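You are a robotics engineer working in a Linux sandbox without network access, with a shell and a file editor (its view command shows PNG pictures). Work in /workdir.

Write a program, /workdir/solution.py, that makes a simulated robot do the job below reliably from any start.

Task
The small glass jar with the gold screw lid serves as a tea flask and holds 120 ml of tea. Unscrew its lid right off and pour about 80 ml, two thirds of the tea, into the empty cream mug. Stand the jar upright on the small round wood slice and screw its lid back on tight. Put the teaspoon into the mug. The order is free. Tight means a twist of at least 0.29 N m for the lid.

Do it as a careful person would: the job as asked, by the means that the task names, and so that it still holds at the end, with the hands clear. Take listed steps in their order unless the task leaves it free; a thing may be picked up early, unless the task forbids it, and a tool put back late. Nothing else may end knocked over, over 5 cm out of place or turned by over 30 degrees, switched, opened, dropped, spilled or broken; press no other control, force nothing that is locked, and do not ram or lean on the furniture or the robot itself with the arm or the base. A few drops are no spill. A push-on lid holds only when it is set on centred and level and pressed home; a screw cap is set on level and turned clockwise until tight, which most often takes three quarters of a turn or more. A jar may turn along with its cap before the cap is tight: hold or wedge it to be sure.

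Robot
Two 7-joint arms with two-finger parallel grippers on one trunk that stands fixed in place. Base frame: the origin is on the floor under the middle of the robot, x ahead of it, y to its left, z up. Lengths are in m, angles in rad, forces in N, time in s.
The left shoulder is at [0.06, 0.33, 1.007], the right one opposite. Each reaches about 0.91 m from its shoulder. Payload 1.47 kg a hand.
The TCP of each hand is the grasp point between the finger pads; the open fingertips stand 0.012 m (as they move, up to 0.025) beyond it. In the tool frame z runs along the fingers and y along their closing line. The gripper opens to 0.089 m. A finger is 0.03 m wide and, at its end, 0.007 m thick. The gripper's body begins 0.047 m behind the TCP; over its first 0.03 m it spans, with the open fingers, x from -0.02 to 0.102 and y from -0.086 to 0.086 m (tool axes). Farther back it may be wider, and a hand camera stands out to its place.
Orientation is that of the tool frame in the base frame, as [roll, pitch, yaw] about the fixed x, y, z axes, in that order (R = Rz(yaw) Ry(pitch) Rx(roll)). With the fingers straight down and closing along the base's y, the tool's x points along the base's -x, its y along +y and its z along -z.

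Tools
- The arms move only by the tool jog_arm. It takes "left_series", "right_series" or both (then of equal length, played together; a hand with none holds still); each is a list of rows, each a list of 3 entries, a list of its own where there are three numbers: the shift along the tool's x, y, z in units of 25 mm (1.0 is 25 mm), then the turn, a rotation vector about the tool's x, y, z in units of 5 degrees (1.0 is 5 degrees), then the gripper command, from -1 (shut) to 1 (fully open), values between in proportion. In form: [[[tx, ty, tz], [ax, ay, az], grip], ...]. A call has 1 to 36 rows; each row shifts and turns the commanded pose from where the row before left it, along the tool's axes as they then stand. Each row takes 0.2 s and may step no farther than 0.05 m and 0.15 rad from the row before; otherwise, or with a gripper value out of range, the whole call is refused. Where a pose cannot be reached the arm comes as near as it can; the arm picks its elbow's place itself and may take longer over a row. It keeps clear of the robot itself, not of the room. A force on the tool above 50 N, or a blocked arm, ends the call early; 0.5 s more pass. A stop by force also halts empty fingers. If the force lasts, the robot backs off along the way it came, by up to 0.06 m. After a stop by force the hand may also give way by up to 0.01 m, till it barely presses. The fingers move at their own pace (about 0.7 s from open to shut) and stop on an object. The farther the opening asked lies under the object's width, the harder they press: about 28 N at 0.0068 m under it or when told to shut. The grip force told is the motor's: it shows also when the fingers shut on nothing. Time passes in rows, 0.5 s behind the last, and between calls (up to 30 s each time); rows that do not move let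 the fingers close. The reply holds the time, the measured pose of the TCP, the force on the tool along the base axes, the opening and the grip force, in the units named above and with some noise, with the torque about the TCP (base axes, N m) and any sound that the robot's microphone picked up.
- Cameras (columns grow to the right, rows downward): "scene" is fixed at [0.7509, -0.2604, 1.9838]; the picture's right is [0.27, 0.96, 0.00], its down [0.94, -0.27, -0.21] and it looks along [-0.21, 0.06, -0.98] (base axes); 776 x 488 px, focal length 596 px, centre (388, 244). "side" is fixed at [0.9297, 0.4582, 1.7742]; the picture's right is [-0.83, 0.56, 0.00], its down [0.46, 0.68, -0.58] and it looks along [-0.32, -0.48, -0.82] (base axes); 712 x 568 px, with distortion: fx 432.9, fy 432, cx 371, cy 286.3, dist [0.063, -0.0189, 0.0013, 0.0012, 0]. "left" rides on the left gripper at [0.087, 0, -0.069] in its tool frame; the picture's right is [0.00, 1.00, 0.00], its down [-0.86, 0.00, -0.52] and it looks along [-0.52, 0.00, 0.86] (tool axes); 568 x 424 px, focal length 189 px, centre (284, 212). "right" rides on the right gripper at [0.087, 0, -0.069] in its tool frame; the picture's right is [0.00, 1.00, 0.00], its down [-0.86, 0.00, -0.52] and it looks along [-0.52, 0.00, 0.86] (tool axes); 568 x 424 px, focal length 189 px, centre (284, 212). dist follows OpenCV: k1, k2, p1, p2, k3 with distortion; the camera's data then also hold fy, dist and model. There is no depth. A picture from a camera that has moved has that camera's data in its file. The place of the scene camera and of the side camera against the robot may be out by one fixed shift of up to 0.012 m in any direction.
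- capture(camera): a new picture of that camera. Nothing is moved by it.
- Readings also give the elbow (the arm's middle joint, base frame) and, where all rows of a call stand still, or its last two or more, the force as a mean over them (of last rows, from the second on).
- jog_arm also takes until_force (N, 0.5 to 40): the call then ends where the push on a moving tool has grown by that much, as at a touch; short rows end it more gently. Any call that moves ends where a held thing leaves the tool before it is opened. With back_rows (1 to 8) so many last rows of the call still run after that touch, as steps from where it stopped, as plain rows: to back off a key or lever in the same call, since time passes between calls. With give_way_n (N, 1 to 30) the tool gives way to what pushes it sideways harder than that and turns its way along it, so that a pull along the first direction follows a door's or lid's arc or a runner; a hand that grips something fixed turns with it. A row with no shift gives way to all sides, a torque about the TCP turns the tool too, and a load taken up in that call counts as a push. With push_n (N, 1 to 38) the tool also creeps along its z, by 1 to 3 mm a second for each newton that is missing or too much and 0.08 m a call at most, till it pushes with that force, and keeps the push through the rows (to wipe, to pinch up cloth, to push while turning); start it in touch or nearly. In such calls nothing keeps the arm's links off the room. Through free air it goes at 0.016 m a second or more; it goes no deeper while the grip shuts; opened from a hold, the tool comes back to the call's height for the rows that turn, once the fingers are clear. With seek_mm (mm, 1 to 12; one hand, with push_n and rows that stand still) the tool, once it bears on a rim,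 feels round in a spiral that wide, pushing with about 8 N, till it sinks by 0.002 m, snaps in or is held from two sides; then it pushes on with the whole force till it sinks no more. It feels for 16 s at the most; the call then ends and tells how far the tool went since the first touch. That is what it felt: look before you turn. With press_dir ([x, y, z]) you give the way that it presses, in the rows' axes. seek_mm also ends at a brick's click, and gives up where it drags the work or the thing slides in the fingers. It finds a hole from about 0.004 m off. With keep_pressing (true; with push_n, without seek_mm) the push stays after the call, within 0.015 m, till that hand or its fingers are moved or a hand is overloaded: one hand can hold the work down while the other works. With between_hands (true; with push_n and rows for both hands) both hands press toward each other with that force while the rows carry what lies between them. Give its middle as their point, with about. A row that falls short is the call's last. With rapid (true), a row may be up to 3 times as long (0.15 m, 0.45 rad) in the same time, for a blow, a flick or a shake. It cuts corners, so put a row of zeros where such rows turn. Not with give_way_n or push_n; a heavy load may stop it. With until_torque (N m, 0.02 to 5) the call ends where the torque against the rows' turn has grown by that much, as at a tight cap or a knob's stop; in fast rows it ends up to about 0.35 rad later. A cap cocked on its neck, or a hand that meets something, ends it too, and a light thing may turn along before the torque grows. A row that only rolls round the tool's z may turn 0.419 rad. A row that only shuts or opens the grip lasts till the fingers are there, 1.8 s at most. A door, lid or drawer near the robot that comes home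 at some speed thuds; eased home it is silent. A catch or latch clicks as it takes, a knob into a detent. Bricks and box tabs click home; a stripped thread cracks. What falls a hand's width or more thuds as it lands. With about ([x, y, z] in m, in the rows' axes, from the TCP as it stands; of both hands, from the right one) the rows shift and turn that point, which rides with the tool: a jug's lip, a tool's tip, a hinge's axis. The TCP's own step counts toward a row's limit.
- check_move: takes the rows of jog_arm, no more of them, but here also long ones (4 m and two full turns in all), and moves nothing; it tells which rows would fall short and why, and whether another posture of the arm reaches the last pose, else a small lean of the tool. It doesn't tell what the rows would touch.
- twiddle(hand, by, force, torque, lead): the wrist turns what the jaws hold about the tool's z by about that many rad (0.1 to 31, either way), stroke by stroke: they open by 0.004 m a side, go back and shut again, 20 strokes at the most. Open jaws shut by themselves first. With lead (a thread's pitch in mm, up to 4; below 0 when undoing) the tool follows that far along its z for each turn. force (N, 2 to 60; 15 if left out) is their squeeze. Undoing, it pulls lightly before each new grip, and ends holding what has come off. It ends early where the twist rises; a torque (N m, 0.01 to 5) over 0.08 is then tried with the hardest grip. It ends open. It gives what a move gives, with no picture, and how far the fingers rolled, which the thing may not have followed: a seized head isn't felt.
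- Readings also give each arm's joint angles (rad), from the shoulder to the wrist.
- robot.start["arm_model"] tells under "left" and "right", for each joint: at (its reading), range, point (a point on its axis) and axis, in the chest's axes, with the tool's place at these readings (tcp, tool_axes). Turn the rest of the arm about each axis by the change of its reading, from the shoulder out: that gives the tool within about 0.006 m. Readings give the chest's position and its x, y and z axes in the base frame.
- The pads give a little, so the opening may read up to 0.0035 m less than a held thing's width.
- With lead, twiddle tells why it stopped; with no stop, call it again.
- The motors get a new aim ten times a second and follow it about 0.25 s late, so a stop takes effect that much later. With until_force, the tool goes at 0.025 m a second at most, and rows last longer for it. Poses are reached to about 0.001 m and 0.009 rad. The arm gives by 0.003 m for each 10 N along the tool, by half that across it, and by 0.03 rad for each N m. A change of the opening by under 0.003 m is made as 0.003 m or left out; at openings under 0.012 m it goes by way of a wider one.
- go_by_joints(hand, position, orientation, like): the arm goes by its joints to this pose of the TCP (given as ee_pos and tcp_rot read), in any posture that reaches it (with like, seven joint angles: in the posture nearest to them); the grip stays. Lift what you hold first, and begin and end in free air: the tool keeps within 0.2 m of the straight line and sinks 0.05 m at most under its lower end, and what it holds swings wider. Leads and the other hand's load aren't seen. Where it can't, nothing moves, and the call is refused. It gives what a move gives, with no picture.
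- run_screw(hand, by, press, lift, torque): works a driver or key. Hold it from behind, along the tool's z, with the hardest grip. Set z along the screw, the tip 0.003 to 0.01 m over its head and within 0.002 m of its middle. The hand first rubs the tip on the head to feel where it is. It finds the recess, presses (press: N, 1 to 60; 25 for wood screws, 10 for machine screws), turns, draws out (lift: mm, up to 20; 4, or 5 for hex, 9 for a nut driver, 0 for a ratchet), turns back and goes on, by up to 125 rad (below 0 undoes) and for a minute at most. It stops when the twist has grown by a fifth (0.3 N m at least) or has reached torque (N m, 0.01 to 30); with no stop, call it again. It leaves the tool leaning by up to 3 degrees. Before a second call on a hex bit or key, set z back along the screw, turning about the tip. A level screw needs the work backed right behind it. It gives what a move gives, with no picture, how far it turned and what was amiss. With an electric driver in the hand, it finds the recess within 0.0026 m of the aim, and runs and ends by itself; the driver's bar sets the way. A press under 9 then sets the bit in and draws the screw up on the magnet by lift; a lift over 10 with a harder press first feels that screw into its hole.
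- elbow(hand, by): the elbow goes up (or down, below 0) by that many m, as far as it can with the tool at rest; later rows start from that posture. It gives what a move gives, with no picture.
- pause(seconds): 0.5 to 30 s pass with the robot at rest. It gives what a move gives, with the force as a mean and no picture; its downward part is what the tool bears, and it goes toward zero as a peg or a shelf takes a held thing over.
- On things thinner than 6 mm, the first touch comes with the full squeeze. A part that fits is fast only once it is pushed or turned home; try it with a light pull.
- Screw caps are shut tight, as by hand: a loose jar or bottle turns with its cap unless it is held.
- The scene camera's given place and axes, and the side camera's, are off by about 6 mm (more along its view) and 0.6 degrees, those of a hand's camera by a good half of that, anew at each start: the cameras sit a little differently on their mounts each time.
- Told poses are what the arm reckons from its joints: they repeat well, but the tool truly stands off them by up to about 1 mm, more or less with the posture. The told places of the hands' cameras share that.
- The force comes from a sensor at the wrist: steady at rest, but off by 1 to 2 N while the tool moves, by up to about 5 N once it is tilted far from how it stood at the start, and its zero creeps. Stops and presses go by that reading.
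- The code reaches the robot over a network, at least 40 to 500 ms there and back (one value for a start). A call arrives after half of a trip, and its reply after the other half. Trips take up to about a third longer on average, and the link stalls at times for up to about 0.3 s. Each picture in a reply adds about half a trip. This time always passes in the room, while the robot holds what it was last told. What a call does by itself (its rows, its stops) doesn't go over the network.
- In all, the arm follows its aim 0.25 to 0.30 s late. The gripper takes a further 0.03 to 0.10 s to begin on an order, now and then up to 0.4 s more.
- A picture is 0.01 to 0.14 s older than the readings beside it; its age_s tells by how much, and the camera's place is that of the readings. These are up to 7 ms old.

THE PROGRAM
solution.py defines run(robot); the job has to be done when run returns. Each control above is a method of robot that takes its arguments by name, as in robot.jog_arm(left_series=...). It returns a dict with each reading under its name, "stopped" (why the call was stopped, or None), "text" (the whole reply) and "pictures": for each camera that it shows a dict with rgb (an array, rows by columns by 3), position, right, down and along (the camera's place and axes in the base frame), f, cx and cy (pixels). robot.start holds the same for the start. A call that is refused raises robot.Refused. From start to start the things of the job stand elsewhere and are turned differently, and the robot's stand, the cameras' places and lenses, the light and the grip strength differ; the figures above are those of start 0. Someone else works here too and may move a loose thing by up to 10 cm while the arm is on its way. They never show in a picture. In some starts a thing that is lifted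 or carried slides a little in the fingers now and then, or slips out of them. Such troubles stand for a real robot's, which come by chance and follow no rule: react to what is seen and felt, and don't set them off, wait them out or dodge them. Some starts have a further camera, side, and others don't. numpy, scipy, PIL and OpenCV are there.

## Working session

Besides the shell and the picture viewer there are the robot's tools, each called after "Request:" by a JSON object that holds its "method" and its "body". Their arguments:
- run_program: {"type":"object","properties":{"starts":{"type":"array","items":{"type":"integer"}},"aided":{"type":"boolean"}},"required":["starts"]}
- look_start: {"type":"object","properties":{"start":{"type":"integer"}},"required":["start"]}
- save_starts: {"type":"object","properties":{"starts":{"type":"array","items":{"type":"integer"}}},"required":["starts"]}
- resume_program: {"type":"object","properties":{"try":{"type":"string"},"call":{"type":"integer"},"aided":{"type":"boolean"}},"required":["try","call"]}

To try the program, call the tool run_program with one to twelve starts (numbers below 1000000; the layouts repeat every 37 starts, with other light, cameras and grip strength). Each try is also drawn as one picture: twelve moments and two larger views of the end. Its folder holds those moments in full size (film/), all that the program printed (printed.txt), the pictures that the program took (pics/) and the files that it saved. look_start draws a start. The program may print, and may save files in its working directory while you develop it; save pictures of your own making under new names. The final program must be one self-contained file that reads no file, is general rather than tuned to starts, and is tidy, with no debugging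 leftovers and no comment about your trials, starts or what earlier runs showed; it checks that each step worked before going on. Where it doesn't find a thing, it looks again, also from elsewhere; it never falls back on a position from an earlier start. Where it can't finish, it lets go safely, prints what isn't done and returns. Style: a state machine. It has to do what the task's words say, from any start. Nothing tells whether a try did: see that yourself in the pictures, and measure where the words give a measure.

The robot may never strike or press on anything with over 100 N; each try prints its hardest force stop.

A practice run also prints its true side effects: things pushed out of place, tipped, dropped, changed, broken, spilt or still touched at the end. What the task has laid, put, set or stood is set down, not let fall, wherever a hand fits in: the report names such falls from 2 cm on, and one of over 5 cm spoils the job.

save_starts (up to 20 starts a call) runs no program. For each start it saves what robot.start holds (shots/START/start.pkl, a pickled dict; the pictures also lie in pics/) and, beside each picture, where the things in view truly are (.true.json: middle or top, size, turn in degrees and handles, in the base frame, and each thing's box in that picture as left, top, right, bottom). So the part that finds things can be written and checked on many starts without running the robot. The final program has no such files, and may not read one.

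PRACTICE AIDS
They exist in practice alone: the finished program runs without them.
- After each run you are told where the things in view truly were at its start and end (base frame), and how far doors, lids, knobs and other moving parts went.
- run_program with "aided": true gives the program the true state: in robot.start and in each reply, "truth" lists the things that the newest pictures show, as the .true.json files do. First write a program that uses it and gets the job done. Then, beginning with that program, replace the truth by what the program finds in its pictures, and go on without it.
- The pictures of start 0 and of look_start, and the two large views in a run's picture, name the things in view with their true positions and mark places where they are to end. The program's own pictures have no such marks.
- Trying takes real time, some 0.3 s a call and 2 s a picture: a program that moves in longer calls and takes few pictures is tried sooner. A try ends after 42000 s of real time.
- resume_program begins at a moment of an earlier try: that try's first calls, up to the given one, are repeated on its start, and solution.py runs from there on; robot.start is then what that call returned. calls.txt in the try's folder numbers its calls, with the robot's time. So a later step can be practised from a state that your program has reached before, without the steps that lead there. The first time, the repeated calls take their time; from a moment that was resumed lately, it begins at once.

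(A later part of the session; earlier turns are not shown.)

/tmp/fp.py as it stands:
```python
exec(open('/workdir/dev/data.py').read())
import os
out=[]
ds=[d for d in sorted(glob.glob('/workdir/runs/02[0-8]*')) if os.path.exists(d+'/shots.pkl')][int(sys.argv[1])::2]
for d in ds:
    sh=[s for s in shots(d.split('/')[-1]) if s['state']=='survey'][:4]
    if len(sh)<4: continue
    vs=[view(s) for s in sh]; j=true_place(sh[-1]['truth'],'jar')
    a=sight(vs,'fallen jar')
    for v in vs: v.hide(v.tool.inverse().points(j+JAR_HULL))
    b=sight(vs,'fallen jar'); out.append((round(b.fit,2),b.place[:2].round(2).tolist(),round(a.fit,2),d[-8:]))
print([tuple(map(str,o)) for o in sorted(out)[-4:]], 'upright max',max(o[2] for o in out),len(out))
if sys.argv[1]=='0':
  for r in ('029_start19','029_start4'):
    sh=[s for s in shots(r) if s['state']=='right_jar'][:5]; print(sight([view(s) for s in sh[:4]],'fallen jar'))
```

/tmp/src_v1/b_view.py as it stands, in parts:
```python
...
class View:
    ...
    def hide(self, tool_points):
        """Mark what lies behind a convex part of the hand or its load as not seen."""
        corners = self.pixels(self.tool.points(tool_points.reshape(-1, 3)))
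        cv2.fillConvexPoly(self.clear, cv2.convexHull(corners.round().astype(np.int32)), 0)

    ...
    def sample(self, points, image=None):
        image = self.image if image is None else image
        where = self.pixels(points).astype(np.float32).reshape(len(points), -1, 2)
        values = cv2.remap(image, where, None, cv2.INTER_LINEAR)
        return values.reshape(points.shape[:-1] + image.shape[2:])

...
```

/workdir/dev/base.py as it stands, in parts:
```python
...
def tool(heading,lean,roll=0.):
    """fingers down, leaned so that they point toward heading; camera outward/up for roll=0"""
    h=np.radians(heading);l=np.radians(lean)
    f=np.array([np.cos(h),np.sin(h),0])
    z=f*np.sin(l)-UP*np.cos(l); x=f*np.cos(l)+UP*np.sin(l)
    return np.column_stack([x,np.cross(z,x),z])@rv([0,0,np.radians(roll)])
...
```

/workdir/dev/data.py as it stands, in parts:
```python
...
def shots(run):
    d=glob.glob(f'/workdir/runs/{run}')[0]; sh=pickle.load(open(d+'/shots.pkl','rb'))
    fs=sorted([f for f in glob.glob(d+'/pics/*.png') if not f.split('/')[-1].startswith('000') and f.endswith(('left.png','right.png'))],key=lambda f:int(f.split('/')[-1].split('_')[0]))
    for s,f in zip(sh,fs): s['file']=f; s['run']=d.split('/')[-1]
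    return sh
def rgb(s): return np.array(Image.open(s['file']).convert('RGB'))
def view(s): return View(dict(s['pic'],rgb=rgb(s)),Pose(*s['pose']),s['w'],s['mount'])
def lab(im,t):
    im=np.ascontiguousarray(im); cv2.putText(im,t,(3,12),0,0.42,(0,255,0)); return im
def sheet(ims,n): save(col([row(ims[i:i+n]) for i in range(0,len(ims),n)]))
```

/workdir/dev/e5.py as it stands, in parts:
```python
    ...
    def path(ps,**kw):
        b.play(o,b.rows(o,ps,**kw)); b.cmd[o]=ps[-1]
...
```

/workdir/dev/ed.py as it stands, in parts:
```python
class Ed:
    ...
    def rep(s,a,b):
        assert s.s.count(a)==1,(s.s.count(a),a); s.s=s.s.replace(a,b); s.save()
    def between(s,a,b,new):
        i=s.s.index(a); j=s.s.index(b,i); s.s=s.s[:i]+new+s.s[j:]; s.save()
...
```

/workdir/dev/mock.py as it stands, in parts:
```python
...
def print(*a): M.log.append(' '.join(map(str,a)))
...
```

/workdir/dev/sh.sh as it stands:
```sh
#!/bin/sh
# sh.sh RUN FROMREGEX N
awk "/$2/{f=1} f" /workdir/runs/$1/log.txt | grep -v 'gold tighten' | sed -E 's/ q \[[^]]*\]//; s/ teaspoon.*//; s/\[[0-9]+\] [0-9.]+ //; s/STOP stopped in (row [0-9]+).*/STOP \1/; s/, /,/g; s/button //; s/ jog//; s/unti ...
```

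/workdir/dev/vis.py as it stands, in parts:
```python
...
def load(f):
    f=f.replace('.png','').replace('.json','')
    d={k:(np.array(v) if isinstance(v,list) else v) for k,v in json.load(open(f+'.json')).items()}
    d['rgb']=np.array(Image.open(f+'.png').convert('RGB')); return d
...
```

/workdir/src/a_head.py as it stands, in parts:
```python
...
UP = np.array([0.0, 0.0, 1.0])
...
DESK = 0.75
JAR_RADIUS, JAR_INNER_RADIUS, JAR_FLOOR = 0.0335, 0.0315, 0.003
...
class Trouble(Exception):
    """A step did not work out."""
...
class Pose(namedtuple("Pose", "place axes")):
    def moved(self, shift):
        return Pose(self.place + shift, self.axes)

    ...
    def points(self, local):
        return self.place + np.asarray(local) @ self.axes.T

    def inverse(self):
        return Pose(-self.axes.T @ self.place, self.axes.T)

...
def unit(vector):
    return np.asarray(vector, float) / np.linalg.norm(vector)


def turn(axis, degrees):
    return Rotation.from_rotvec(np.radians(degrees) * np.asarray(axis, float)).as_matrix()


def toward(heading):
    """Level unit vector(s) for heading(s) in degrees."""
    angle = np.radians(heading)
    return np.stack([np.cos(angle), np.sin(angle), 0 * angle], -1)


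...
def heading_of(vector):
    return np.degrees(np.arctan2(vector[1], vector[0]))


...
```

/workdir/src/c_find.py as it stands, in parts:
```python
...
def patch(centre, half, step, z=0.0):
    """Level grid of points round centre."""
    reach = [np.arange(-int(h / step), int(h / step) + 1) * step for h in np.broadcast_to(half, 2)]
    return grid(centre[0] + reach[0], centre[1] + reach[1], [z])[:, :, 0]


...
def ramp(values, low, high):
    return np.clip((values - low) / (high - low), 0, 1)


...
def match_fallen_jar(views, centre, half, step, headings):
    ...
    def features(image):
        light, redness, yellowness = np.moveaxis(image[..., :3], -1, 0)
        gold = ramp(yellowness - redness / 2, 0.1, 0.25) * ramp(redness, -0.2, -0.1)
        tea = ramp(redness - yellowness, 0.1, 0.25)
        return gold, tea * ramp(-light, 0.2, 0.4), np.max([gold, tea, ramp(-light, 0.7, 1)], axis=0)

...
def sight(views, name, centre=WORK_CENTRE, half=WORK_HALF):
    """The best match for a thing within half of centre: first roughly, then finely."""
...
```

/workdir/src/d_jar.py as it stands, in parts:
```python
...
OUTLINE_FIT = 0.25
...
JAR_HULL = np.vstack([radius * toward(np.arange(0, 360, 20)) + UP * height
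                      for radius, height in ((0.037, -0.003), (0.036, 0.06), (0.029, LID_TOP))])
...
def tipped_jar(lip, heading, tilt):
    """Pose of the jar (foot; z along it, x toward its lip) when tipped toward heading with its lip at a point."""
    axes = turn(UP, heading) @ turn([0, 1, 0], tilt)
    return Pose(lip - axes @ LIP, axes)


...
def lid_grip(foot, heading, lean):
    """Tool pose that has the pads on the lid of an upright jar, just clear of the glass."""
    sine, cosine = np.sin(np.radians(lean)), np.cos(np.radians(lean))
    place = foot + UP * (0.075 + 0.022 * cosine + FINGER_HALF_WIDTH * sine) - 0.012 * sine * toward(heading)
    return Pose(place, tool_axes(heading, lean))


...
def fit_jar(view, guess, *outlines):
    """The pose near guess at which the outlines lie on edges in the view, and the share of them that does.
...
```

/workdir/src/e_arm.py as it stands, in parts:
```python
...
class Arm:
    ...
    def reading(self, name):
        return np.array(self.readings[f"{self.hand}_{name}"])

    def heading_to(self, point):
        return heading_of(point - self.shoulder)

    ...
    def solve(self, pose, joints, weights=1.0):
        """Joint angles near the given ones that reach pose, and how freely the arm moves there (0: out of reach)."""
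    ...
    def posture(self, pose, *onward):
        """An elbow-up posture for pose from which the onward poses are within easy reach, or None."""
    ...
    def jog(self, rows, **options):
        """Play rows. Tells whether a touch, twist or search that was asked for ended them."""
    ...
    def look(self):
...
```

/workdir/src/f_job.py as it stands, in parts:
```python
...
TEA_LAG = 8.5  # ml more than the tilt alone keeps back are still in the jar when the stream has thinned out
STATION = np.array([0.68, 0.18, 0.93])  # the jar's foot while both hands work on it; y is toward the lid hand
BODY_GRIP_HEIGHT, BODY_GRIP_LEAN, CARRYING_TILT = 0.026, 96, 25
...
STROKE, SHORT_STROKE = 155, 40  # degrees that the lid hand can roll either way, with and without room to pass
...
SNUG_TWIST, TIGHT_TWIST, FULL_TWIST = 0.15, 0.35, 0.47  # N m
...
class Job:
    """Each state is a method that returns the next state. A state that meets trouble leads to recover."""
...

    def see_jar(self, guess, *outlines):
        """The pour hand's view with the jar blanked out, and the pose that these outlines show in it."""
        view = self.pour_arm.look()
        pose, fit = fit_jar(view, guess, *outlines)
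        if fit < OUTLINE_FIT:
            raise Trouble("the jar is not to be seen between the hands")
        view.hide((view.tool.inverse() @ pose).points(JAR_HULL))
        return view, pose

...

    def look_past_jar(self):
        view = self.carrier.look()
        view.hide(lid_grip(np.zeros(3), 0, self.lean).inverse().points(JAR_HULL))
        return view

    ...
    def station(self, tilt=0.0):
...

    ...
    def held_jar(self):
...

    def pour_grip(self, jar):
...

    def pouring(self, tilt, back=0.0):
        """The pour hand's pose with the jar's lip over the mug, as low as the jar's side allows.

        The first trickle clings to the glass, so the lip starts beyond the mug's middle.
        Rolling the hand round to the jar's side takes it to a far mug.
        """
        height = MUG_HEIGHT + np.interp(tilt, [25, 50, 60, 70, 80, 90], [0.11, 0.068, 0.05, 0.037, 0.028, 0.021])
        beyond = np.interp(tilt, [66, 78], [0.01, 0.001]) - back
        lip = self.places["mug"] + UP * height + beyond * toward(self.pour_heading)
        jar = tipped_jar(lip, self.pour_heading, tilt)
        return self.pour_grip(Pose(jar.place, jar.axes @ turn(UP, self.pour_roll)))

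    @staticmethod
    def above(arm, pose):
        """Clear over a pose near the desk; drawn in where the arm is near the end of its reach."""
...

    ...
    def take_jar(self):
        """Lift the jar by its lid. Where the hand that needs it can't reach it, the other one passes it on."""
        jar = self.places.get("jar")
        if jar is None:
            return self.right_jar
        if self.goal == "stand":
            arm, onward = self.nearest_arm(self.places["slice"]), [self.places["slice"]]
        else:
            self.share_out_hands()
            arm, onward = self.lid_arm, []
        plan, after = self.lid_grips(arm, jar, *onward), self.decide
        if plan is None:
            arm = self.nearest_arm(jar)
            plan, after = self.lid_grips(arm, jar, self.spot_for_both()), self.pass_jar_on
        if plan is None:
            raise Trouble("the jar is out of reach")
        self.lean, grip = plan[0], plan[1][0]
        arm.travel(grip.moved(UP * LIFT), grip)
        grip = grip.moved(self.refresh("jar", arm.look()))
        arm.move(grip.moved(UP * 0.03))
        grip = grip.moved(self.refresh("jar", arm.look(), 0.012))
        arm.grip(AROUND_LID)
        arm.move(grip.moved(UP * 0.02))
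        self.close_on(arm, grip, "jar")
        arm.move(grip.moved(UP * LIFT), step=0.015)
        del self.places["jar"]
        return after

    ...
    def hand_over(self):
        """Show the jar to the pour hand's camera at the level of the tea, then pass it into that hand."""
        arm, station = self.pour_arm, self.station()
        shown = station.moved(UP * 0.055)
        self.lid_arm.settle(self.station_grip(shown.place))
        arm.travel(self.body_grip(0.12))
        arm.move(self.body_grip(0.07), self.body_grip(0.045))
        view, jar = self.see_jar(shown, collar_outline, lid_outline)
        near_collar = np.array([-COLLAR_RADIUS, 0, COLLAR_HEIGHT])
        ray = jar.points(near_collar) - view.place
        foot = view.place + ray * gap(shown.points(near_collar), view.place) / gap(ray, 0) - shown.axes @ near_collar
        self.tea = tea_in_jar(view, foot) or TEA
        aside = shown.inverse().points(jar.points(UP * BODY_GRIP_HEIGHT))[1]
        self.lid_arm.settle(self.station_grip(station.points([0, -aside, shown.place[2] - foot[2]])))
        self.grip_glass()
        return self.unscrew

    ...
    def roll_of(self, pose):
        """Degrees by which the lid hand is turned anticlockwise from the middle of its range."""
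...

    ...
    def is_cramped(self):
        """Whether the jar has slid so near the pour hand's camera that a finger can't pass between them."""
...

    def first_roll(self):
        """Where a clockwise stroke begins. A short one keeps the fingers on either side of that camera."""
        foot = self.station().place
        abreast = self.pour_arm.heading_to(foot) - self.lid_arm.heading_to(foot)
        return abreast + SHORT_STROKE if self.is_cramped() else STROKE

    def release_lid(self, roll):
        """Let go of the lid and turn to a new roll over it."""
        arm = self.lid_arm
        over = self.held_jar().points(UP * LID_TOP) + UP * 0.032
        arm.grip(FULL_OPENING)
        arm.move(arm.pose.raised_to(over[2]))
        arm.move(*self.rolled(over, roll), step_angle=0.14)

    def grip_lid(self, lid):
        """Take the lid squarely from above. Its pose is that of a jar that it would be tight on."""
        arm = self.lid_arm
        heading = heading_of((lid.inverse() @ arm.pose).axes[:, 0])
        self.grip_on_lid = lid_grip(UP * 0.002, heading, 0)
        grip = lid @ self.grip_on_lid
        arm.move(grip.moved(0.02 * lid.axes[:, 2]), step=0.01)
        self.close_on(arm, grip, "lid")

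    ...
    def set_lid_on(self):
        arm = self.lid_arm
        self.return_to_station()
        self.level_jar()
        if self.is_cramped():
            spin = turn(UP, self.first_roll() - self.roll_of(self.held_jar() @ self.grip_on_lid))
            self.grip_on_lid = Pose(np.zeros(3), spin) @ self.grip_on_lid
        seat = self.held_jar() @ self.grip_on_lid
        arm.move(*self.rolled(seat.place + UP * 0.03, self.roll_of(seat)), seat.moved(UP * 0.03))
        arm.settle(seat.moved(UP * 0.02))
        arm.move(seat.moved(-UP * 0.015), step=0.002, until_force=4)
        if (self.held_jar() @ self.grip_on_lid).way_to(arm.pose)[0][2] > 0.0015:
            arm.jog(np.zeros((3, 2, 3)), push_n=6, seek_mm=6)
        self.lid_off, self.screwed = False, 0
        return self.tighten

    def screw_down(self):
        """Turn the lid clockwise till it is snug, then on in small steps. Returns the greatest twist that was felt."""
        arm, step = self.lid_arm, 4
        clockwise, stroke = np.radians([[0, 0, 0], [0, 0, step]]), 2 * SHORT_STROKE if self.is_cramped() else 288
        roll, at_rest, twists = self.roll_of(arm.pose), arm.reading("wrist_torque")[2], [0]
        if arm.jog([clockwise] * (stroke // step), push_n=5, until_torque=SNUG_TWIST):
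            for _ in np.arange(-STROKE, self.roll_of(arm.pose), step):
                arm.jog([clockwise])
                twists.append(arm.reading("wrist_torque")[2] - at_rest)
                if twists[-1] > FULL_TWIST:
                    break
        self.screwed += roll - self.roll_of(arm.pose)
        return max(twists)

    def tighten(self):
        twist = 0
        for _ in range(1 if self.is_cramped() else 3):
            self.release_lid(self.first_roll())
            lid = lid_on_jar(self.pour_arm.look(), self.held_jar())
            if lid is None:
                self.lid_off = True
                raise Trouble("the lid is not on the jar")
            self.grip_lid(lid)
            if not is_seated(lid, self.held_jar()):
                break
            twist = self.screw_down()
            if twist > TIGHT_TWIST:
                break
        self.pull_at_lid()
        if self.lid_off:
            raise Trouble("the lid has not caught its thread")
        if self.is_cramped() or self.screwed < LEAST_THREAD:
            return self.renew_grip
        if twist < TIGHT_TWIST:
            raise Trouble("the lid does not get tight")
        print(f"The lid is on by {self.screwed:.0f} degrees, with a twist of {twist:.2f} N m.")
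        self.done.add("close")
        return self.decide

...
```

View /tmp/m.png

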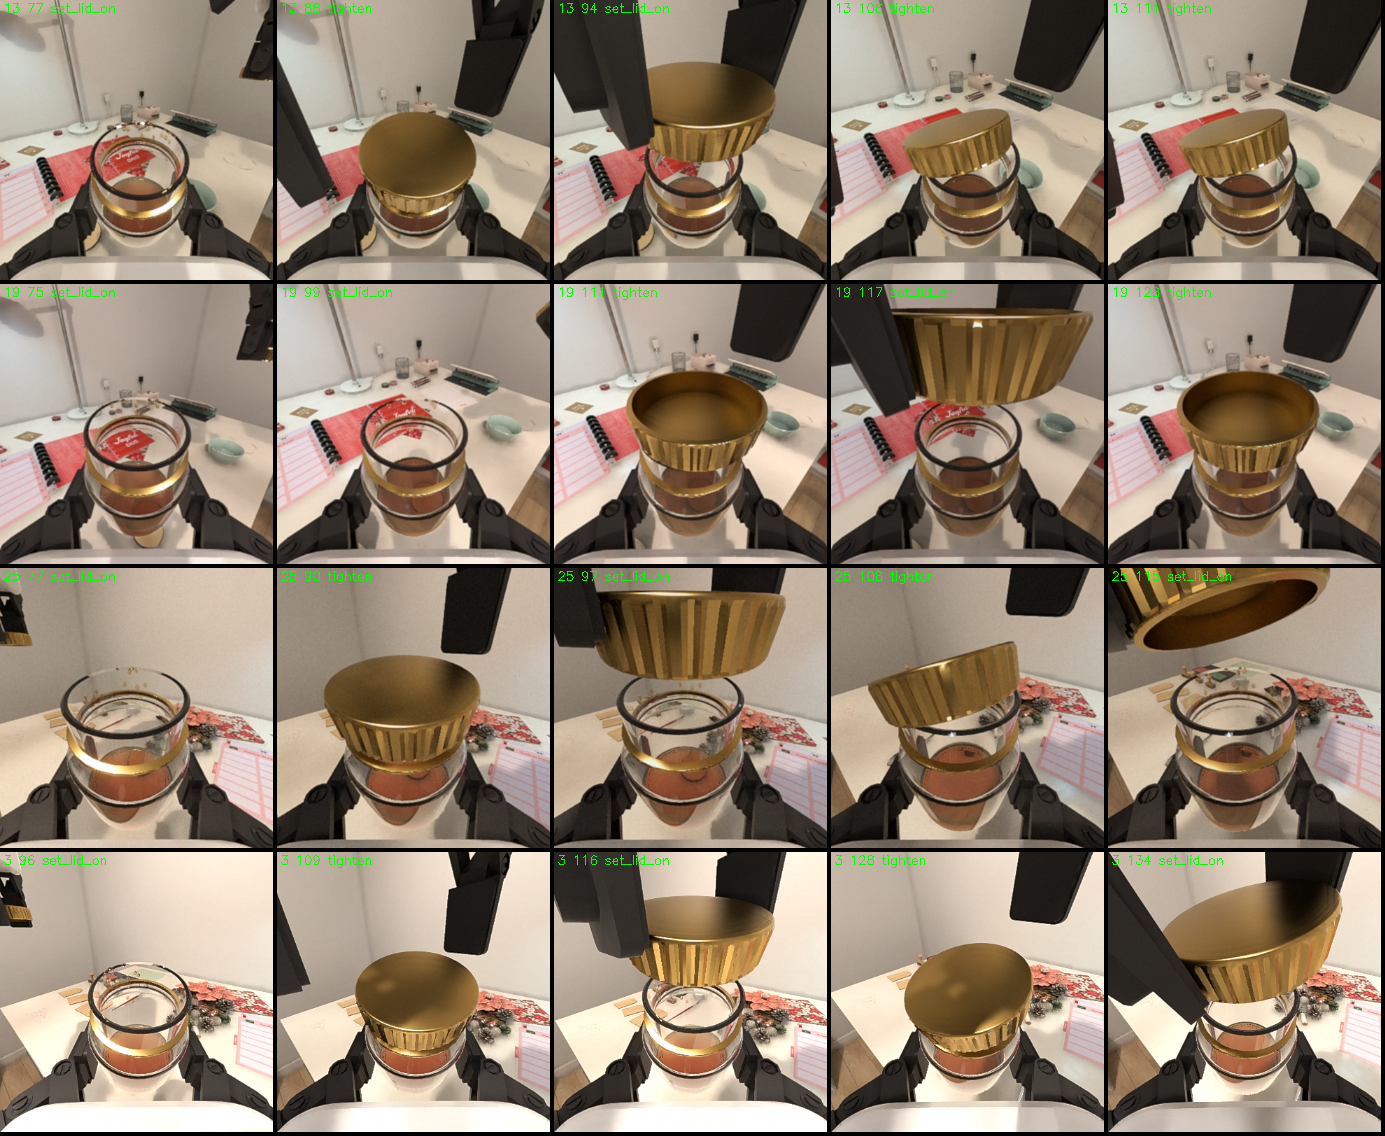

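```bash
cd /workdir && dev/sh.sh 030_start19 INJECTED 10; echo; grep -E ' (take_back|let_go) ' runs/030_start13/log.txt | sed -n '1,6p;$p' | sed -E 's/\[[0-9]+\] [0-9.]+ //; s/, /,/g' | cut -c1-220;  grep -E '^(103|105|107|112) ' runs/030_start13/log.txt | sed -E 's/.* q / q /'; echo; dev/sh.sh 030_start5 INJECTED 42
```

```text
Trouble in set_lid_on: INJECTED skew
74 set_lid_on l 1  [.6782,-.1786,.9577] [.166,-1.557,2.288] F [-.3,-.1,-1.3] T [.06,.04,.02] w .0653 25.8 
75 LOOK set_lid_on left jar [.679,-.181,.97] t14 y-174.0 lid [.677,-.419,1.044] t2 y141.0
   SIGHT gold set_lid_on 2 fit .59 d [-1.3,-.1,-3.9] [-12.9,-.1] err [-.2,2.1,.9]
76 set_lid_on l 2  [.6766,-.178,.9611] [3.133,-1.36,-.679] F [.5,.0,-1.4] T [.04,.05,-.06] w .0653 26.2 
77 set_lid_on r 28  [.679,-.3177,1.0604] [3.139,-.002,1.689] F [.1,.4,-.6] T [-.07,.01,.0] w .0 21.4 STOP row 12
Trouble in set_lid_on: the lid has slipped out of the right hand
78 fetch_lid r 1  [.6791,-.3172,1.061] [3.138,-.004,1.691] F [.0,.4,-.7] T [-.07,-.01,-.01] w .0888 .1 
79 fetch_lid r 5  [.6792,-.4197,1.0599] [3.138,-.005,1.691] F [.0,.4,.1] T [-.06,.0,-.01] w .0888 .1 
80 fetch_lid l 1  [.677,-.1783,.9615] [3.133,-1.363,-.679] F [.0,-.4,-1.6] T [.03,.0,.01] w .0653 25.6 

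133 take_back jog l 1  [0.6781,-0.1787,0.966] [3.025,-1.348,-0.572] F [-1.7,0.1,-1.8] T [-0.05,-0.09,0.08] w 0.0653 26.6 q [0.73,0.88,-0.08,1.54,-0.04,-0.63,0.12] 
134 take_back jog r 1  [0.6831,-0.1814,1.0481] [-3.137,0.061,0.007] F [0.1,0.0,-0.1] T [-0.02,0.0,0.0] w 0.0884 0.0 q [0.23,0.92,-0.02,0.42,0.04,1.86,0.22] 
135 take_back jog r 1  [0.6812,-0.1819,1.0521] [-3.137,0.061,0.007] F [-0.1,0.4,-0.4] T [-0.08,0.0,-0.01] w 0.0884 0.0 q [0.23,0.95,-0.02,0.34,0.04,1.91,0.22] 
136 take_back jog r 3  [0.6819,-0.1787,1.0533] [-3.138,0.0,0.246] F [-0.1,0.0,-0.7] T [0.01,-0.03,0.0] w 0.0884 0.0 q [0.24,1.13,-0.02,-0.01,0.02,2.01,-0.01] 
137 LOOK take_back left button jar [0.682,-0.181,0.975] t4 y156.0 lid [0.693,-0.179,1.021] t26 y-69.0 teaspoon [0.643,0.454,0.757] t0 y164.0
   SIGHT gold take_back 2 fit 0.39 d [-0.2,0.7,3.3] [-0.7,3.4] err [-3.2,0.2,2.6]
273 let_go jog r 10  [0.6815,-0.2155,1.0541] [3.14,0.007,0.241] F [0.5,0.1,-0.4] T [-0.04,0.07,0.02] w 0.0884 0.1 q [0.18,1.17,-0.01,-0.08,0.01,2.06,-0.06] 
 q [0.26, 0.64, -0.03, 0.96, 0.0, 1.55, 0.24] 
 q [0.25, 0.65, -0.02, 0.89, 0.02, 1.6, 0.22] 
 q [0.23, 0.89, -0.02, 0.46, 0.03, 1.84, 0.22] 
 q [0.23, 0.89, -0.02, 0.47, 0.04, 1.84, 0.22] 

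Trouble in set_lid_on: INJECTED skew
93 set_lid_on r 1  [.6776,.1777,.9627] [.117,-1.532,-2.573] F [-.2,-1.3,-2.0] T [.01,-.02,.12] w .0651 28.1 
94 LOOK set_lid_on right jar [.682,.182,.97] t17 y-65.0 lid [.68,.419,1.044] t1 y-118.0
   SIGHT gold set_lid_on 2 fit .33 d [-8.4,.5,-7.5] [-11.2,-.8] err [-4.2,-2.3,-2.9]
95 set_lid_on r 2  [.6796,.1775,.9687] [3.026,-1.414,.806] F [.0,-.7,-2.3] T [.06,-.05,.09] w .0651 28.3 
96 set_lid_on r 1  [.6789,.1773,.9708] [3.023,-1.414,.81] F [-.2,-1.2,-2.1] T [.06,-.05,.11] w .0651 27.7 
97 set_lid_on l 13  [.6809,.1808,1.0629] [-3.124,.0,1.384] F [.1,-.1,.3] T [.0,.02,-.01] w .0569 27.9 
98 set_lid_on l 1  [.6808,.18,1.0537] [-3.128,-.007,1.389] F [.1,.2,.3] T [-.02,.02,-.01] w .0569 27.8 
99 set_lid_on l 18 {'force': 4} [.6808,.1798,1.035] [-3.133,-.005,1.389] F [.2,.1,1.2] T [-.01,.01,.0] w .0569 27.8 STOP row 12
100 set_lid_on l 3 {'push_n': 6,'seek_mm': 6} [.684,.1789,1.0333] [-3.131,-.002,1.325] F [-2.5,-.6,6.4] T [-.03,-.07,-.02] w .0569 27.9 
101 tighten l 1  [.6836,.18,1.0282] [-3.121,-.005,1.325] F [-2.2,.8,-1.2] T [-.03,-.03,-.02] w .0612 .8 
102 tighten l 1  [.6845,.1798,1.0292] [-3.121,-.005,1.325] F [-1.2,.2,.7] T [-.01,.01,.0] w .0644 1.0 
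103 tighten l 1  [.6845,.1798,1.0292] [-3.119,-.005,1.325] F [-.1,.0,.4] T [-.01,-.01,.0] w .0889 .2 
104 tighten l 1  [.6847,.1798,1.0493] [-3.119,-.005,1.325] F [-.1,-.1,-.1] T [.0,-.01,.0] w .0889 .1 
105 tighten l 3  [.6824,.1783,1.051] [3.138,.002,1.388] F [.1,-.2,.2] T [.02,.03,.0] w .0889 .0 
106 LOOK tighten right jar [.684,.182,.974] t7 y-65.0 lid [.68,.178,1.017] t7 y171.0
107 tighten l 1  [.6802,.1781,1.0518] [-3.136,.005,1.386] F [.1,-.1,.2] T [.0,.02,-.01] w .0889 .0 
108 tighten l 4 {'force': 6} [.6799,.1772,1.0318] [-3.133,-.002,1.386] F [.0,-.1,.5] T [.0,.0,.0] w .0889 .1 
109 tighten l 1  [.6802,.1773,1.0317] [-3.135,-.002,1.386] F [.1,-.2,.7] T [-.01,-.01,.0] w .0585 27.7 
110 tighten l 20 {'push_n': 5,'torque': .15} [.6789,.1786,1.0332] [-3.112,.004,.416] F [-.1,.4,2.5] T [.04,.04,-.06] w .0577 27.1 STOP row 15
111 tighten l 1  [.6789,.1785,1.032] [-3.11,.005,.352] F [.2,.1,1.2] T [.08,.05,.05] w .0577 26.5 
112 tighten l 1  [.6786,.1785,1.0316] [-3.103,.005,.283] F [.8,-.5,.3] T [.38,.07,.1] w .0577 26.1 
113 tighten l 1  [.6779,.1784,1.0315] [-3.098,.006,.21] F [1.5,.1,.2] T [.51,.15,.12] w .0577 26.6 
114 tighten l 1  [.6784,.179,1.0316] [-3.1,.012,.145] F [.6,-.3,.5] T [.56,.15,.11] w .0577 26.9 
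115 tighten l 1  [.6786,.1786,1.0316] [-3.096,.016,.071] F [1.9,.5,1.3] T [.57,.11,.06] w .0577 26.3 
116 tighten l 1  [.6784,.179,1.0321] [-3.092,.017,.005] F [2.3,.5,.9] T [.71,.08,.12] w .0577 26.2 
117 tighten l 1  [.6788,.1791,1.0317] [-3.096,.019,-.066] F [2.3,1.0,1.1] T [.82,.02,.12] w .0577 26.3 
118 tighten l 1  [.6791,.1796,1.0319] [-3.096,.021,-.134] F [2.1,1.4,1.0] T [.81,-.04,.13] w .0577 26.5 
119 tighten l 1  [.6789,.1801,1.0317] [-3.096,.019,-.203] F [3.6,2.3,.7] T [.84,-.14,.12] w .0577 26.7 
120 tighten l 1  [.6793,.1801,1.032] [-3.095,.024,-.276] F [2.7,2.8,.4] T [.8,-.17,.1] w .0577 26.5 
121 tighten l 1  [.6797,.1806,1.0323] [-3.101,.027,-.342] F [3.3,2.1,.4] T [.82,-.19,.11] w .0577 26.4 
122 tighten l 1  [.6798,.1808,1.0321] [-3.101,.026,-.412] F [3.5,2.6,.6] T [.8,-.25,.1] w .0577 26.3 
123 tighten l 1  [.6798,.1808,1.0322] [-3.098,.031,-.482] F [4.0,3.0,.4] T [.75,-.34,.1] w .0577 26.5 
124 tighten l 1  [.6798,.181,1.0321] [-3.102,.03,-.541] F [4.6,2.9,.3] T [.8,-.32,.3] w .0577 26.1 
125 tighten l 1  [.6797,.1811,1.0321] [-3.103,.038,-.601] F [4.8,2.2,.5] T [.98,-.13,.71] w .0577 26.6 
126 tighten l 11 {'force': 7} [.68,.1814,1.0399] [-3.092,.049,-.594] F [1.4,-.7,1.8] T [.34,.06,.3] w .0577 26.4 STOP row 7
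127 renew_grip r 1  [.6784,.176,.9766] [2.85,-1.395,.956] F [-1.7,-1.1,2.3] T [-.06,-.11,.06] w .0686 .0 
128 renew_grip r 1  [.6784,.1761,.9748] [2.852,-1.395,.951] F [-1.3,1.3,-.6] T [-.17,-.16,-.04] w .0722 .0 
129 renew_grip r 1  [.6785,.1763,.9749] [2.871,-1.393,.929] F [-2.4,1.0,-.9] T [-.14,-.29,-.06] w .0889 .0 
130 renew_grip l 1  [.6801,.18,1.0279] [3.141,.0,-.599] F [.0,-.1,-1.8] T [.02,.02,-.01] w .0577 26.5 
131 renew_grip l 1  [.6802,.1799,1.0295] [3.141,.0,-.599] F [.2,-.1,-1.9] T [.03,-.01,.0] w .0577 26.4 
132 renew_grip r 3  [.6803,.1802,.9562] [-.016,-1.466,-2.442] F [-.3,-1.0,-.8] T [.05,-.08,.08] w .0889 .1 
```

```bash
cd /workdir && cat > /tmp/fj.py <<'E'
exec(open('/workdir/dev/data.py').read())
import os
def test(s,outl,pitches):
    v=view(s); tool=Pose(*s['pose']); jih=Pose(*s['jih']); T=s['truth']['button jar']; o=[]
    for p in pitches:
        g=tool@Pose(np.zeros(3),turn([0,1,0],p))@jih
        pose,fit=fit_jar(v,g,*outl)
        o.append((round(float(fit),2),p,round(float(np.linalg.norm(pose.points(UP*0.044)-T['centre'])*1000),1),round(float(np.degrees(np.arccos(pose.axes[2,2]))-T['tilt']))))
    return o
for r in (13,19,25,3,5):
    s=[s for s in shots(f'030_start{r}') if s['state']=='set_lid_on'][1]
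    t=time.time(); print(r,s['truth']['button jar']['tilt'],test(s,(collar_outline,mouth_outline),(0,18,-18)),round(time.time()-t,1))
A=[]
for d in sorted(glob.glob('/workdir/runs/02[0369]*')):
    if not os.path.exists(d+'/shots.pkl'): continue
    for s in shots(d.split('/')[-1]):
        if s['state'] in('set_lid_on','approach_mug'):
            o=test(s,(collar_outline,mouth_outline),(0,18,-18)); A.append([o[0][0],o[0][2],max(o)[2],max(o[1][0],o[2][0])-o[0][0]])
            if max(o)[2]>o[0][2]+1: print(d[-11:],s['n'],o)
print(len(A)); print(np.percentile(A,[0,5,50,95,100],axis=0))
E
python3 /tmp/fj.py
```

```text
13 17 [(0.3, 0, 14.2, -14), (0.64, 18, 2.4, 0), (0.28, -18, 22.3, 3)] 1.3
19 14 [(0.59, 0, 2.3, -1), (0.69, 18, 2.5, 0), (0.22, -18, 16.5, 4)] 1.3
25 16 [(0.4, 0, 13.2, -15), (0.63, 18, 1.4, 0), (0.24, -18, 19.6, 2)] 1.2
3 18 [(0.39, 0, 14.9, -15), (0.67, 18, 4.2, -1), (0.32, -18, 11.3, -4)] 1.2
5 17 [(0.33, 0, 5.6, -6), (0.65, 18, 3.5, -1), (0.25, -18, 14.9, -4)] 1.2
55
[[ 0.39   0.6    0.6   -0.47 ]
 [ 0.6    0.84   0.81  -0.45 ]
 [ 0.68   1.6    1.6   -0.25 ]
 [ 0.773  2.98   2.98   0.   ]
 [ 0.78   3.7    3.7    0.01 ]]
```

```bash
cd /workdir && python3 - <<'E'
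exec(open('dev/ed.py').read())
e=Ed('f_job.py')
e.between('    def see_jar(self','    def look_past_jar','''    def see_jar(self, guesses, *outlines):
        """The pour hand's view with the jar blanked out, and the pose that these outlines show in it."""
        view = self.pour_arm.look()
        pose, fit = max((fit_jar(view, guess, *outlines) for guess in guesses), key=lambda result: result[1])
        if fit < OUTLINE_FIT:
            raise Trouble("the jar is not to be seen between the hands")
        view.hide((view.tool.inverse() @ pose).points(JAR_HULL))
        return view, pose

    def watch_jar(self):
        """See how the jar sits in the pour hand, where it may have slid or swung."""
        tool = self.pour_arm.pose
        guesses = [tool @ turned([0, 1, 0], swing) @ self.jar_in_hand for swing in (0, 18, -18)]
        if self.lid_off:
            view, jar = self.see_jar(guesses, collar_outline, mouth_outline)
        else:
            view, jar = self.see_jar(guesses[:1], collar_outline, lid_outline)
        self.jar_in_hand = tool.inverse() @ jar
        return view

''')
e.rep('self.see_jar(shown, ','self.see_jar([shown], ')
e.between('    def first_roll(self):','    def release_lid','''    def stroke(self):
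        """The first and last roll for screwing on. A short stroke keeps the fingers on either side of that camera."""
        foot = self.station().place
        abreast = self.pour_arm.heading_to(foot) - self.lid_arm.heading_to(foot)
        return (abreast + SHORT_STROKE, abreast - SHORT_STROKE) if self.is_cramped() else (STROKE, -STROKE)

''')
e.rep('''            spin = turn(UP, self.first_roll() - self.roll_of(self.held_jar() @ self.grip_on_lid))
            self.grip_on_lid = Pose(np.zeros(3), spin) @ self.grip_on_lid
''','''            roll = self.roll_of(self.held_jar() @ self.grip_on_lid)
            self.grip_on_lid = turned(UP, self.stroke()[0] - roll) @ self.grip_on_lid
''')
e.rep('self.release_lid(self.first_roll())','self.release_lid(self.stroke()[0])')
e.rep('''        arm, step = self.lid_arm, 4
        clockwise, stroke = np.radians([[0, 0, 0], [0, 0, step]]), 2 * SHORT_STROKE if self.is_cramped() else 288
        roll, at_rest, twists = self.roll_of(arm.pose), arm.reading("wrist_torque")[2], [0]
        if arm.jog([clockwise] * (stroke // step), push_n=5, until_torque=SNUG_TWIST):
            for _ in np.arange(-STROKE, self.roll_of(arm.pose), step):
''','''        arm, (first, last), step = self.lid_arm, self.stroke(), 4
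        clockwise = np.radians([[0, 0, 0], [0, 0, step]])
        at_rest, twists = arm.reading("wrist_torque")[2], [0]
        if arm.jog([clockwise] * int((first - last) / step), push_n=5, until_torque=SNUG_TWIST):
            for _ in np.arange(last, self.roll_of(arm.pose), step):
''')
e.rep('self.screwed += roll - ','self.screwed += first - ')
e.rep('''        """Take the lid squarely from above. Its pose is that of a jar that it would be tight on."""
        arm = self.lid_arm
        heading = heading_of((lid.inverse() @ arm.pose).axes[:, 0])
        self.grip_on_lid = lid_grip(UP * 0.002, heading, 0)
''','''        """Take the lid as squarely as the arm can. Its pose is that of a jar that it would be tight on."""
        arm = self.lid_arm
        heading, joints = heading_of((lid.inverse() @ arm.pose).axes[:, 0]), arm.reading("joint angles")
        grips = [lid_grip(UP * 0.002, heading, lean) for lean in (0, 12, -12, 24, -24)]
        self.grip_on_lid = max(grips, key=lambda each: min(arm.solve(lid @ each.moved(UP * 0.02), joints)[1], 0.015))
''')
e.rep('''        jar = tipped_jar(lip, self.pour_heading, tilt)
        return self.pour_grip(Pose(jar.place, jar.axes @ turn(UP, self.pour_roll)))
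''','''        return self.pour_grip(tipped_jar(lip, self.pour_heading, tilt) @ turned(UP, self.pour_roll))
''')
e=Ed('a_head.py')
e.rep('''def toward(heading):''','''def turned(axis, degrees):
    return Pose(np.zeros(3), turn(axis, degrees))


def toward(heading):''')
e=Ed('d_jar.py')
e.rep('FINGER_HALF_WIDTH * sine)','FINGER_HALF_WIDTH * abs(sine))')
E
python3 - <<'E'
exec(open('/workdir/dev/data.py').read())
for st in (0,1,10,11):
    class R: start=pickle.load(open(f'/workdir/shots/{st}/start.pkl','rb'))
    j=Job(R); a=j.lid_arm; s=j.station(); h=a.heading_to(s.place)
    q=a.posture(lid_grip(s.place,h+150,0))
    print(st,a.shoulder,[round(a.solve(Pose(s.place,turn(toward(h+90),t))@lid_grip(UP*0.022,h+150,0),q)[1],3) for t in (-6,-3,0,1,2,3,4,6)])
ims=[]
for r in (25,3,5):
    sh=[s for s in shots(f'030_start{r}') if s['state']=='right_jar'][:5]
    for s in (sh[0],sh[4]):
        v=view(s); c=np.array(s['truth']['button jar']['centre']); P=patch(c,0.08,0.0006,DESK+JAR_RADIUS)[::-1,::-1]
        ims.append(lab(v.sample(P,rgb(s)),str(r)))
    im=v.sample(P); light,red,yel=np.moveaxis(im[...,:3],-1,0)
    gold=ramp(yel-red/2,0.1,0.25)*ramp(red,-0.2,-0.1); tea=ramp(red-yel,0.1,0.25)*ramp(-light,0.2,0.4)
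    ims.append(np.uint8(255*np.dstack([tea,gold,ramp(-light,0.7,1)])))
    l=np.array(s['truth']['lid']['centre']); d=unit(l-c); n=np.cross(d,UP)
    print(r,'tea',np.median(v.sample(patch(c-0.012*d,0.012,0.002,0.775)).reshape(-1,4),0),'lid',np.percentile(v.sample((l+np.linspace(-0.024,0.024,30)[:,None]*n+UP*0.012)[None])[0],[20,50,80],axis=0)[:,:3].ravel())
sheet(ims,3)
E
```

```text
0 [0.06  0.33  1.007] [np.float64(0.075), np.float64(0.062), np.float64(0.044), np.float64(0.036), np.float64(0.024), 0.0, 0.0, 0.0]
1 [0.06  0.33  1.007] [np.float64(0.075), np.float64(0.062), np.float64(0.044), np.float64(0.036), np.float64(0.023), 0.0, 0.0, 0.0]
10 [0.06  0.33  1.007] [np.float64(0.075), np.float64(0.062), np.float64(0.044), np.float64(0.036), np.float64(0.023), 0.0, 0.0, 0.0]
11 [0.06  0.33  1.007] [np.float64(0.075), np.float64(0.062), np.float64(0.044), np.float64(0.036), np.float64(0.024), 0.0, 0.0, 0.0]
25 tea [-1.109  0.328  0.153  0.   ] lid [-1.027  0.18   0.46  -0.926  0.188  0.492 -0.882  0.198  0.536]
3 tea [-1.047  0.343  0.17   0.   ] lid [-1.064  0.184  0.464 -0.952  0.19   0.481 -0.877  0.201  0.512]
5 tea [-1.11   0.324  0.155  0.   ] lid [-1.064  0.171  0.435 -0.954  0.189  0.478 -0.747  0.195  0.537]
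```

View /tmp/m.png

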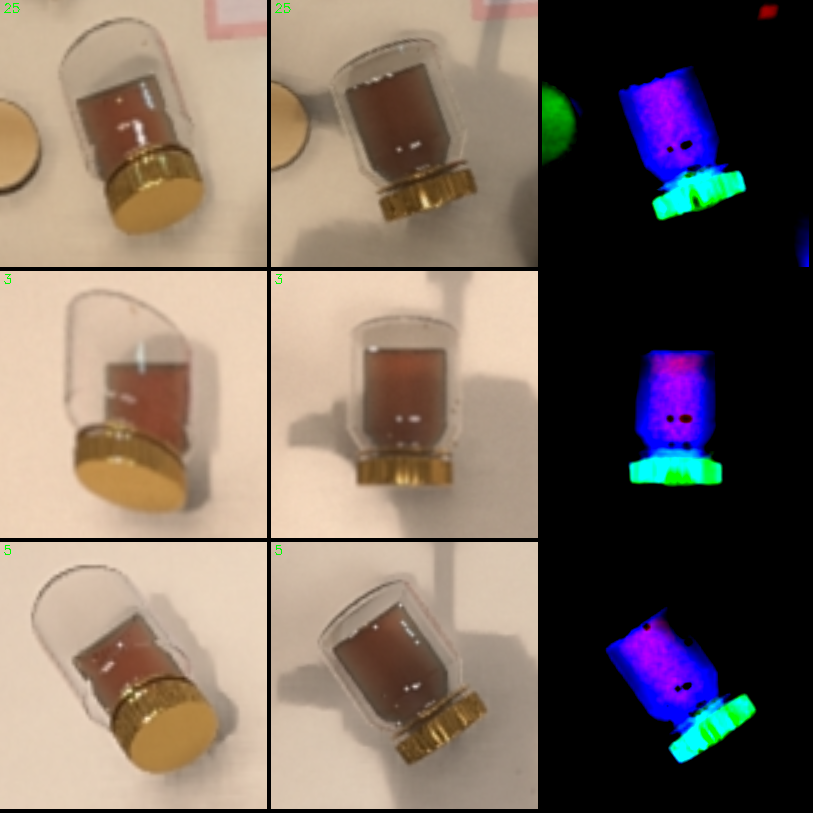

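```bash
cd /workdir && sed -i 's/tea = ramp(redness - yellowness, 0.1, 0.25)/tea = ramp(redness - yellowness, 0, 0.12) * ramp(redness, 0.1, 0.2)/' src/c_find.py && sed -i 's/STATION = np.array(\[0.68, 0.18, 0.93\])/STATION = np.array([0.66, 0.20, 0.93])/' src/f_job.py && cat >> /tmp/fp.py <<'E'
if sys.argv[1]=='1':
  for r in ('030_start25','030_start3','030_start5'):
    sh=[s for s in shots(r) if s['state']=='right_jar'][:5]; a=sight([view(s) for s in sh[:4]],'fallen jar'); b=sight([view(sh[4])],'fallen jar',a.place,0.05); print(round(a.fit,2),a.place,a.heading,round(b.fit,2),b.place,b.heading,sh[4]['truth']['button jar']['centre'])
E
python3 /tmp/fp.py 0 & python3 /tmp/fp.py 1; wait; sed -n 70,120p dev/mock.py; python3 - <<'E'
import numpy as np,glob
from PIL import Image
for r in ('027_start904','028_start30','027_start215','027_start101','027_start333'):
    o=[]
    for h in('left','right'):
        f=sorted(glob.glob(f'/workdir/runs/{r}/pics/0*_{h}.png'))[3]; im=np.array(Image.open(f).convert('RGB'))
        o.append((np.median(im[240:280,220:350]).round(),np.median(im[370:420,200:370]).round(),np.median(im[150:220]).round()))
    print(r,np.array(o).tolist())
E
```

```text
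[('0.14', '[0.51, -0.56]', '0.29', '_start27'), ('0.15', '[0.54, -0.57]', '0.42', '_start49'), ('0.18', '[0.95, 0.73]', '0.31', '_start10'), ('0.19', '[0.53, -0.56]', '0.26', '_start30')] upright max 0.54 23
Sighting(fit=np.float64(0.6744069602391721), place=array([ 0.729, -0.324,  0.75 ]), heading=np.float64(75.0))
Sighting(fit=np.float64(0.7492578202353958), place=array([ 0.644, -0.116,  0.75 ]), heading=np.float64(244.5))
[('0.15', '[0.96, 0.73]', '0.46', '8_start7'), ('0.16', '[0.53, -0.56]', '0.27', '_start30'), ('0.16', '[0.96, 0.73]', '0.47', '4_start7'), ('0.2', '[0.53, -0.56]', '0.26', '_start30')] upright max 0.54 23
0.61 [0.788 0.171 0.75 ] 204.0 0.75 [0.794 0.169 0.75 ] 199.5 [0.796, 0.171, 0.784]
0.65 [0.804 0.33  0.75 ] 180.0 0.75 [0.815 0.331 0.75 ] 180.0 [0.819, 0.331, 0.784]
0.64 [0.784 0.318 0.75 ] 220.5 0.75 [0.785 0.313 0.75 ] 216.0 [0.787, 0.314, 0.784]
    w=M.w
    if name not in w or M.rng.random()<3*M.fault or np.any(np.abs(w[name]-centre)[:2]>half) or name=='slice' and 'jar' in w and gap(w['jar'],w['slice'])<0.02: return Sighting(0.1,np.array(centre),0)
    return Sighting(0.9,at_height(w[name],centre[2]),w['sh'])
handle_heading=lambda v,m:M.w['hh']
fit_jar=lambda v,g,*o:(g,0.1 if M.rng.random()<3*M.fault else 0.6)
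lid_on_jar=lambda v,j:j if M.lid_on else None
tea_in_jar=lambda *a:120; tea_in_mug=lambda *a:80; spoon_in_mug=lambda *a:0.1 if "spoon" in M.w else 0.9
def bare_desk(views):
    P=patch(WORK_CENTRE,WORK_HALF,0.005,DESK).reshape(-1,3); b=np.minimum(P[:,0]-M.w['edge'],0.96-P[:,0])
    for n,r in(('mug',0.06),('jar',0.05),('slice',0.03),('dish',0.05)):
        if n in M.w: b=np.minimum(b,gap(P,M.w[n])-r)
    return P,b
def print(*a): M.log.append(' '.join(map(str,a)))
def world(k):
    T=LS[k%37]; w={n:true_place(T,n) for n in('jar','mug','slice','spoon')}; w['sh']=T['teaspoon']['yaw']; w['hh']=T['mug']['yaw']
    w['edge']=min(0.65,min(w[n][0] for n in('jar','mug','slice','spoon'))-0.06)
    if k>=37:
        r=np.random.default_rng(k)
        while 1:
            v={n:w[n]+np.r_[r.uniform(-0.02,0.04),r.uniform(-0.06,0.06),0] for n in('jar','mug','slice','spoon')}
            if all(gap(v[a],v[b])>(0.14 if 'mug' in(a,b) or 'spoon' in (a,b) else 0.1) for a,b in itertools.combinations(v,2)): break
        w.update(v,sh=r.uniform(-180,180),hh=r.uniform(-180,180))
    return w
def trial(k,fault=0):
    global M
    M=Mock(world(k),fault,k); M.job=j=Job(M); t=time.time(); w0=dict(M.w)
    try: j.run()
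    except Exception: M.log.append('CRASH '+traceback.format_exc()[-700:])
    notes=[f'{n}x {l}' for l,n in Counter(l for l in M.log if not l.startswith(('The mug holds','The job is done','The lid is on with'))).items()]
    extra=[x for x in M.states if x[:-1] in('pass_jar_on','lay_spoon_down','let_go','fetch_lid')]
    return dict(k=k,notes=notes,extra=extra,roll=j.pour_roll,free=(round(M.minfree,3),M.minat),t=round(time.time()-t),states=M.states,pour=j.pour_arm.hand[0],d={n:[round(gap(w0[n],a.shoulder),2) for a in j.arms] for n in('jar','mug','slice','spoon')})
if __name__=='__main__':
    from multiprocessing import Pool
    a,b=int(sys.argv[1]),int(sys.argv[2]); fault=float(sys.argv[3]) if len(sys.argv)>3 else 0
    with Pool() as P: R=P.starmap(trial,[(k,fault) for k in range(a,b)],1)
    for r in R:
        if fault:
            bad=[n for n in r['notes'] if any(x in n for x in('CRASH','DROPPED','Not done'))]
            if bad: builtins.print(r['k'],r['notes'] if len(sys.argv)>4 else bad)
        elif r['notes'] or r['extra'] or r['roll'] or r['free'][0]<0.03: builtins.print(r['k'],r['pour'],'roll',r['roll'],r['free'],r['t'],'s',*r['extra'],*r['notes'],str(r['d']).replace('np.float64','') if r['notes'] else '')
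027_start904 [[120.0, 157.0, 208.0], [252.0, 255.0, 255.0]]
028_start30 [[117.0, 147.0, 185.0], [164.0, 211.0, 254.0]]
027_start215 [[115.0, 141.0, 180.0], [156.0, 203.0, 243.0]]
027_start101 [[96.0, 137.0, 171.0], [115.0, 145.0, 188.0]]
027_start333 [[104.0, 142.0, 185.0], [134.0, 171.0, 214.0]]
```

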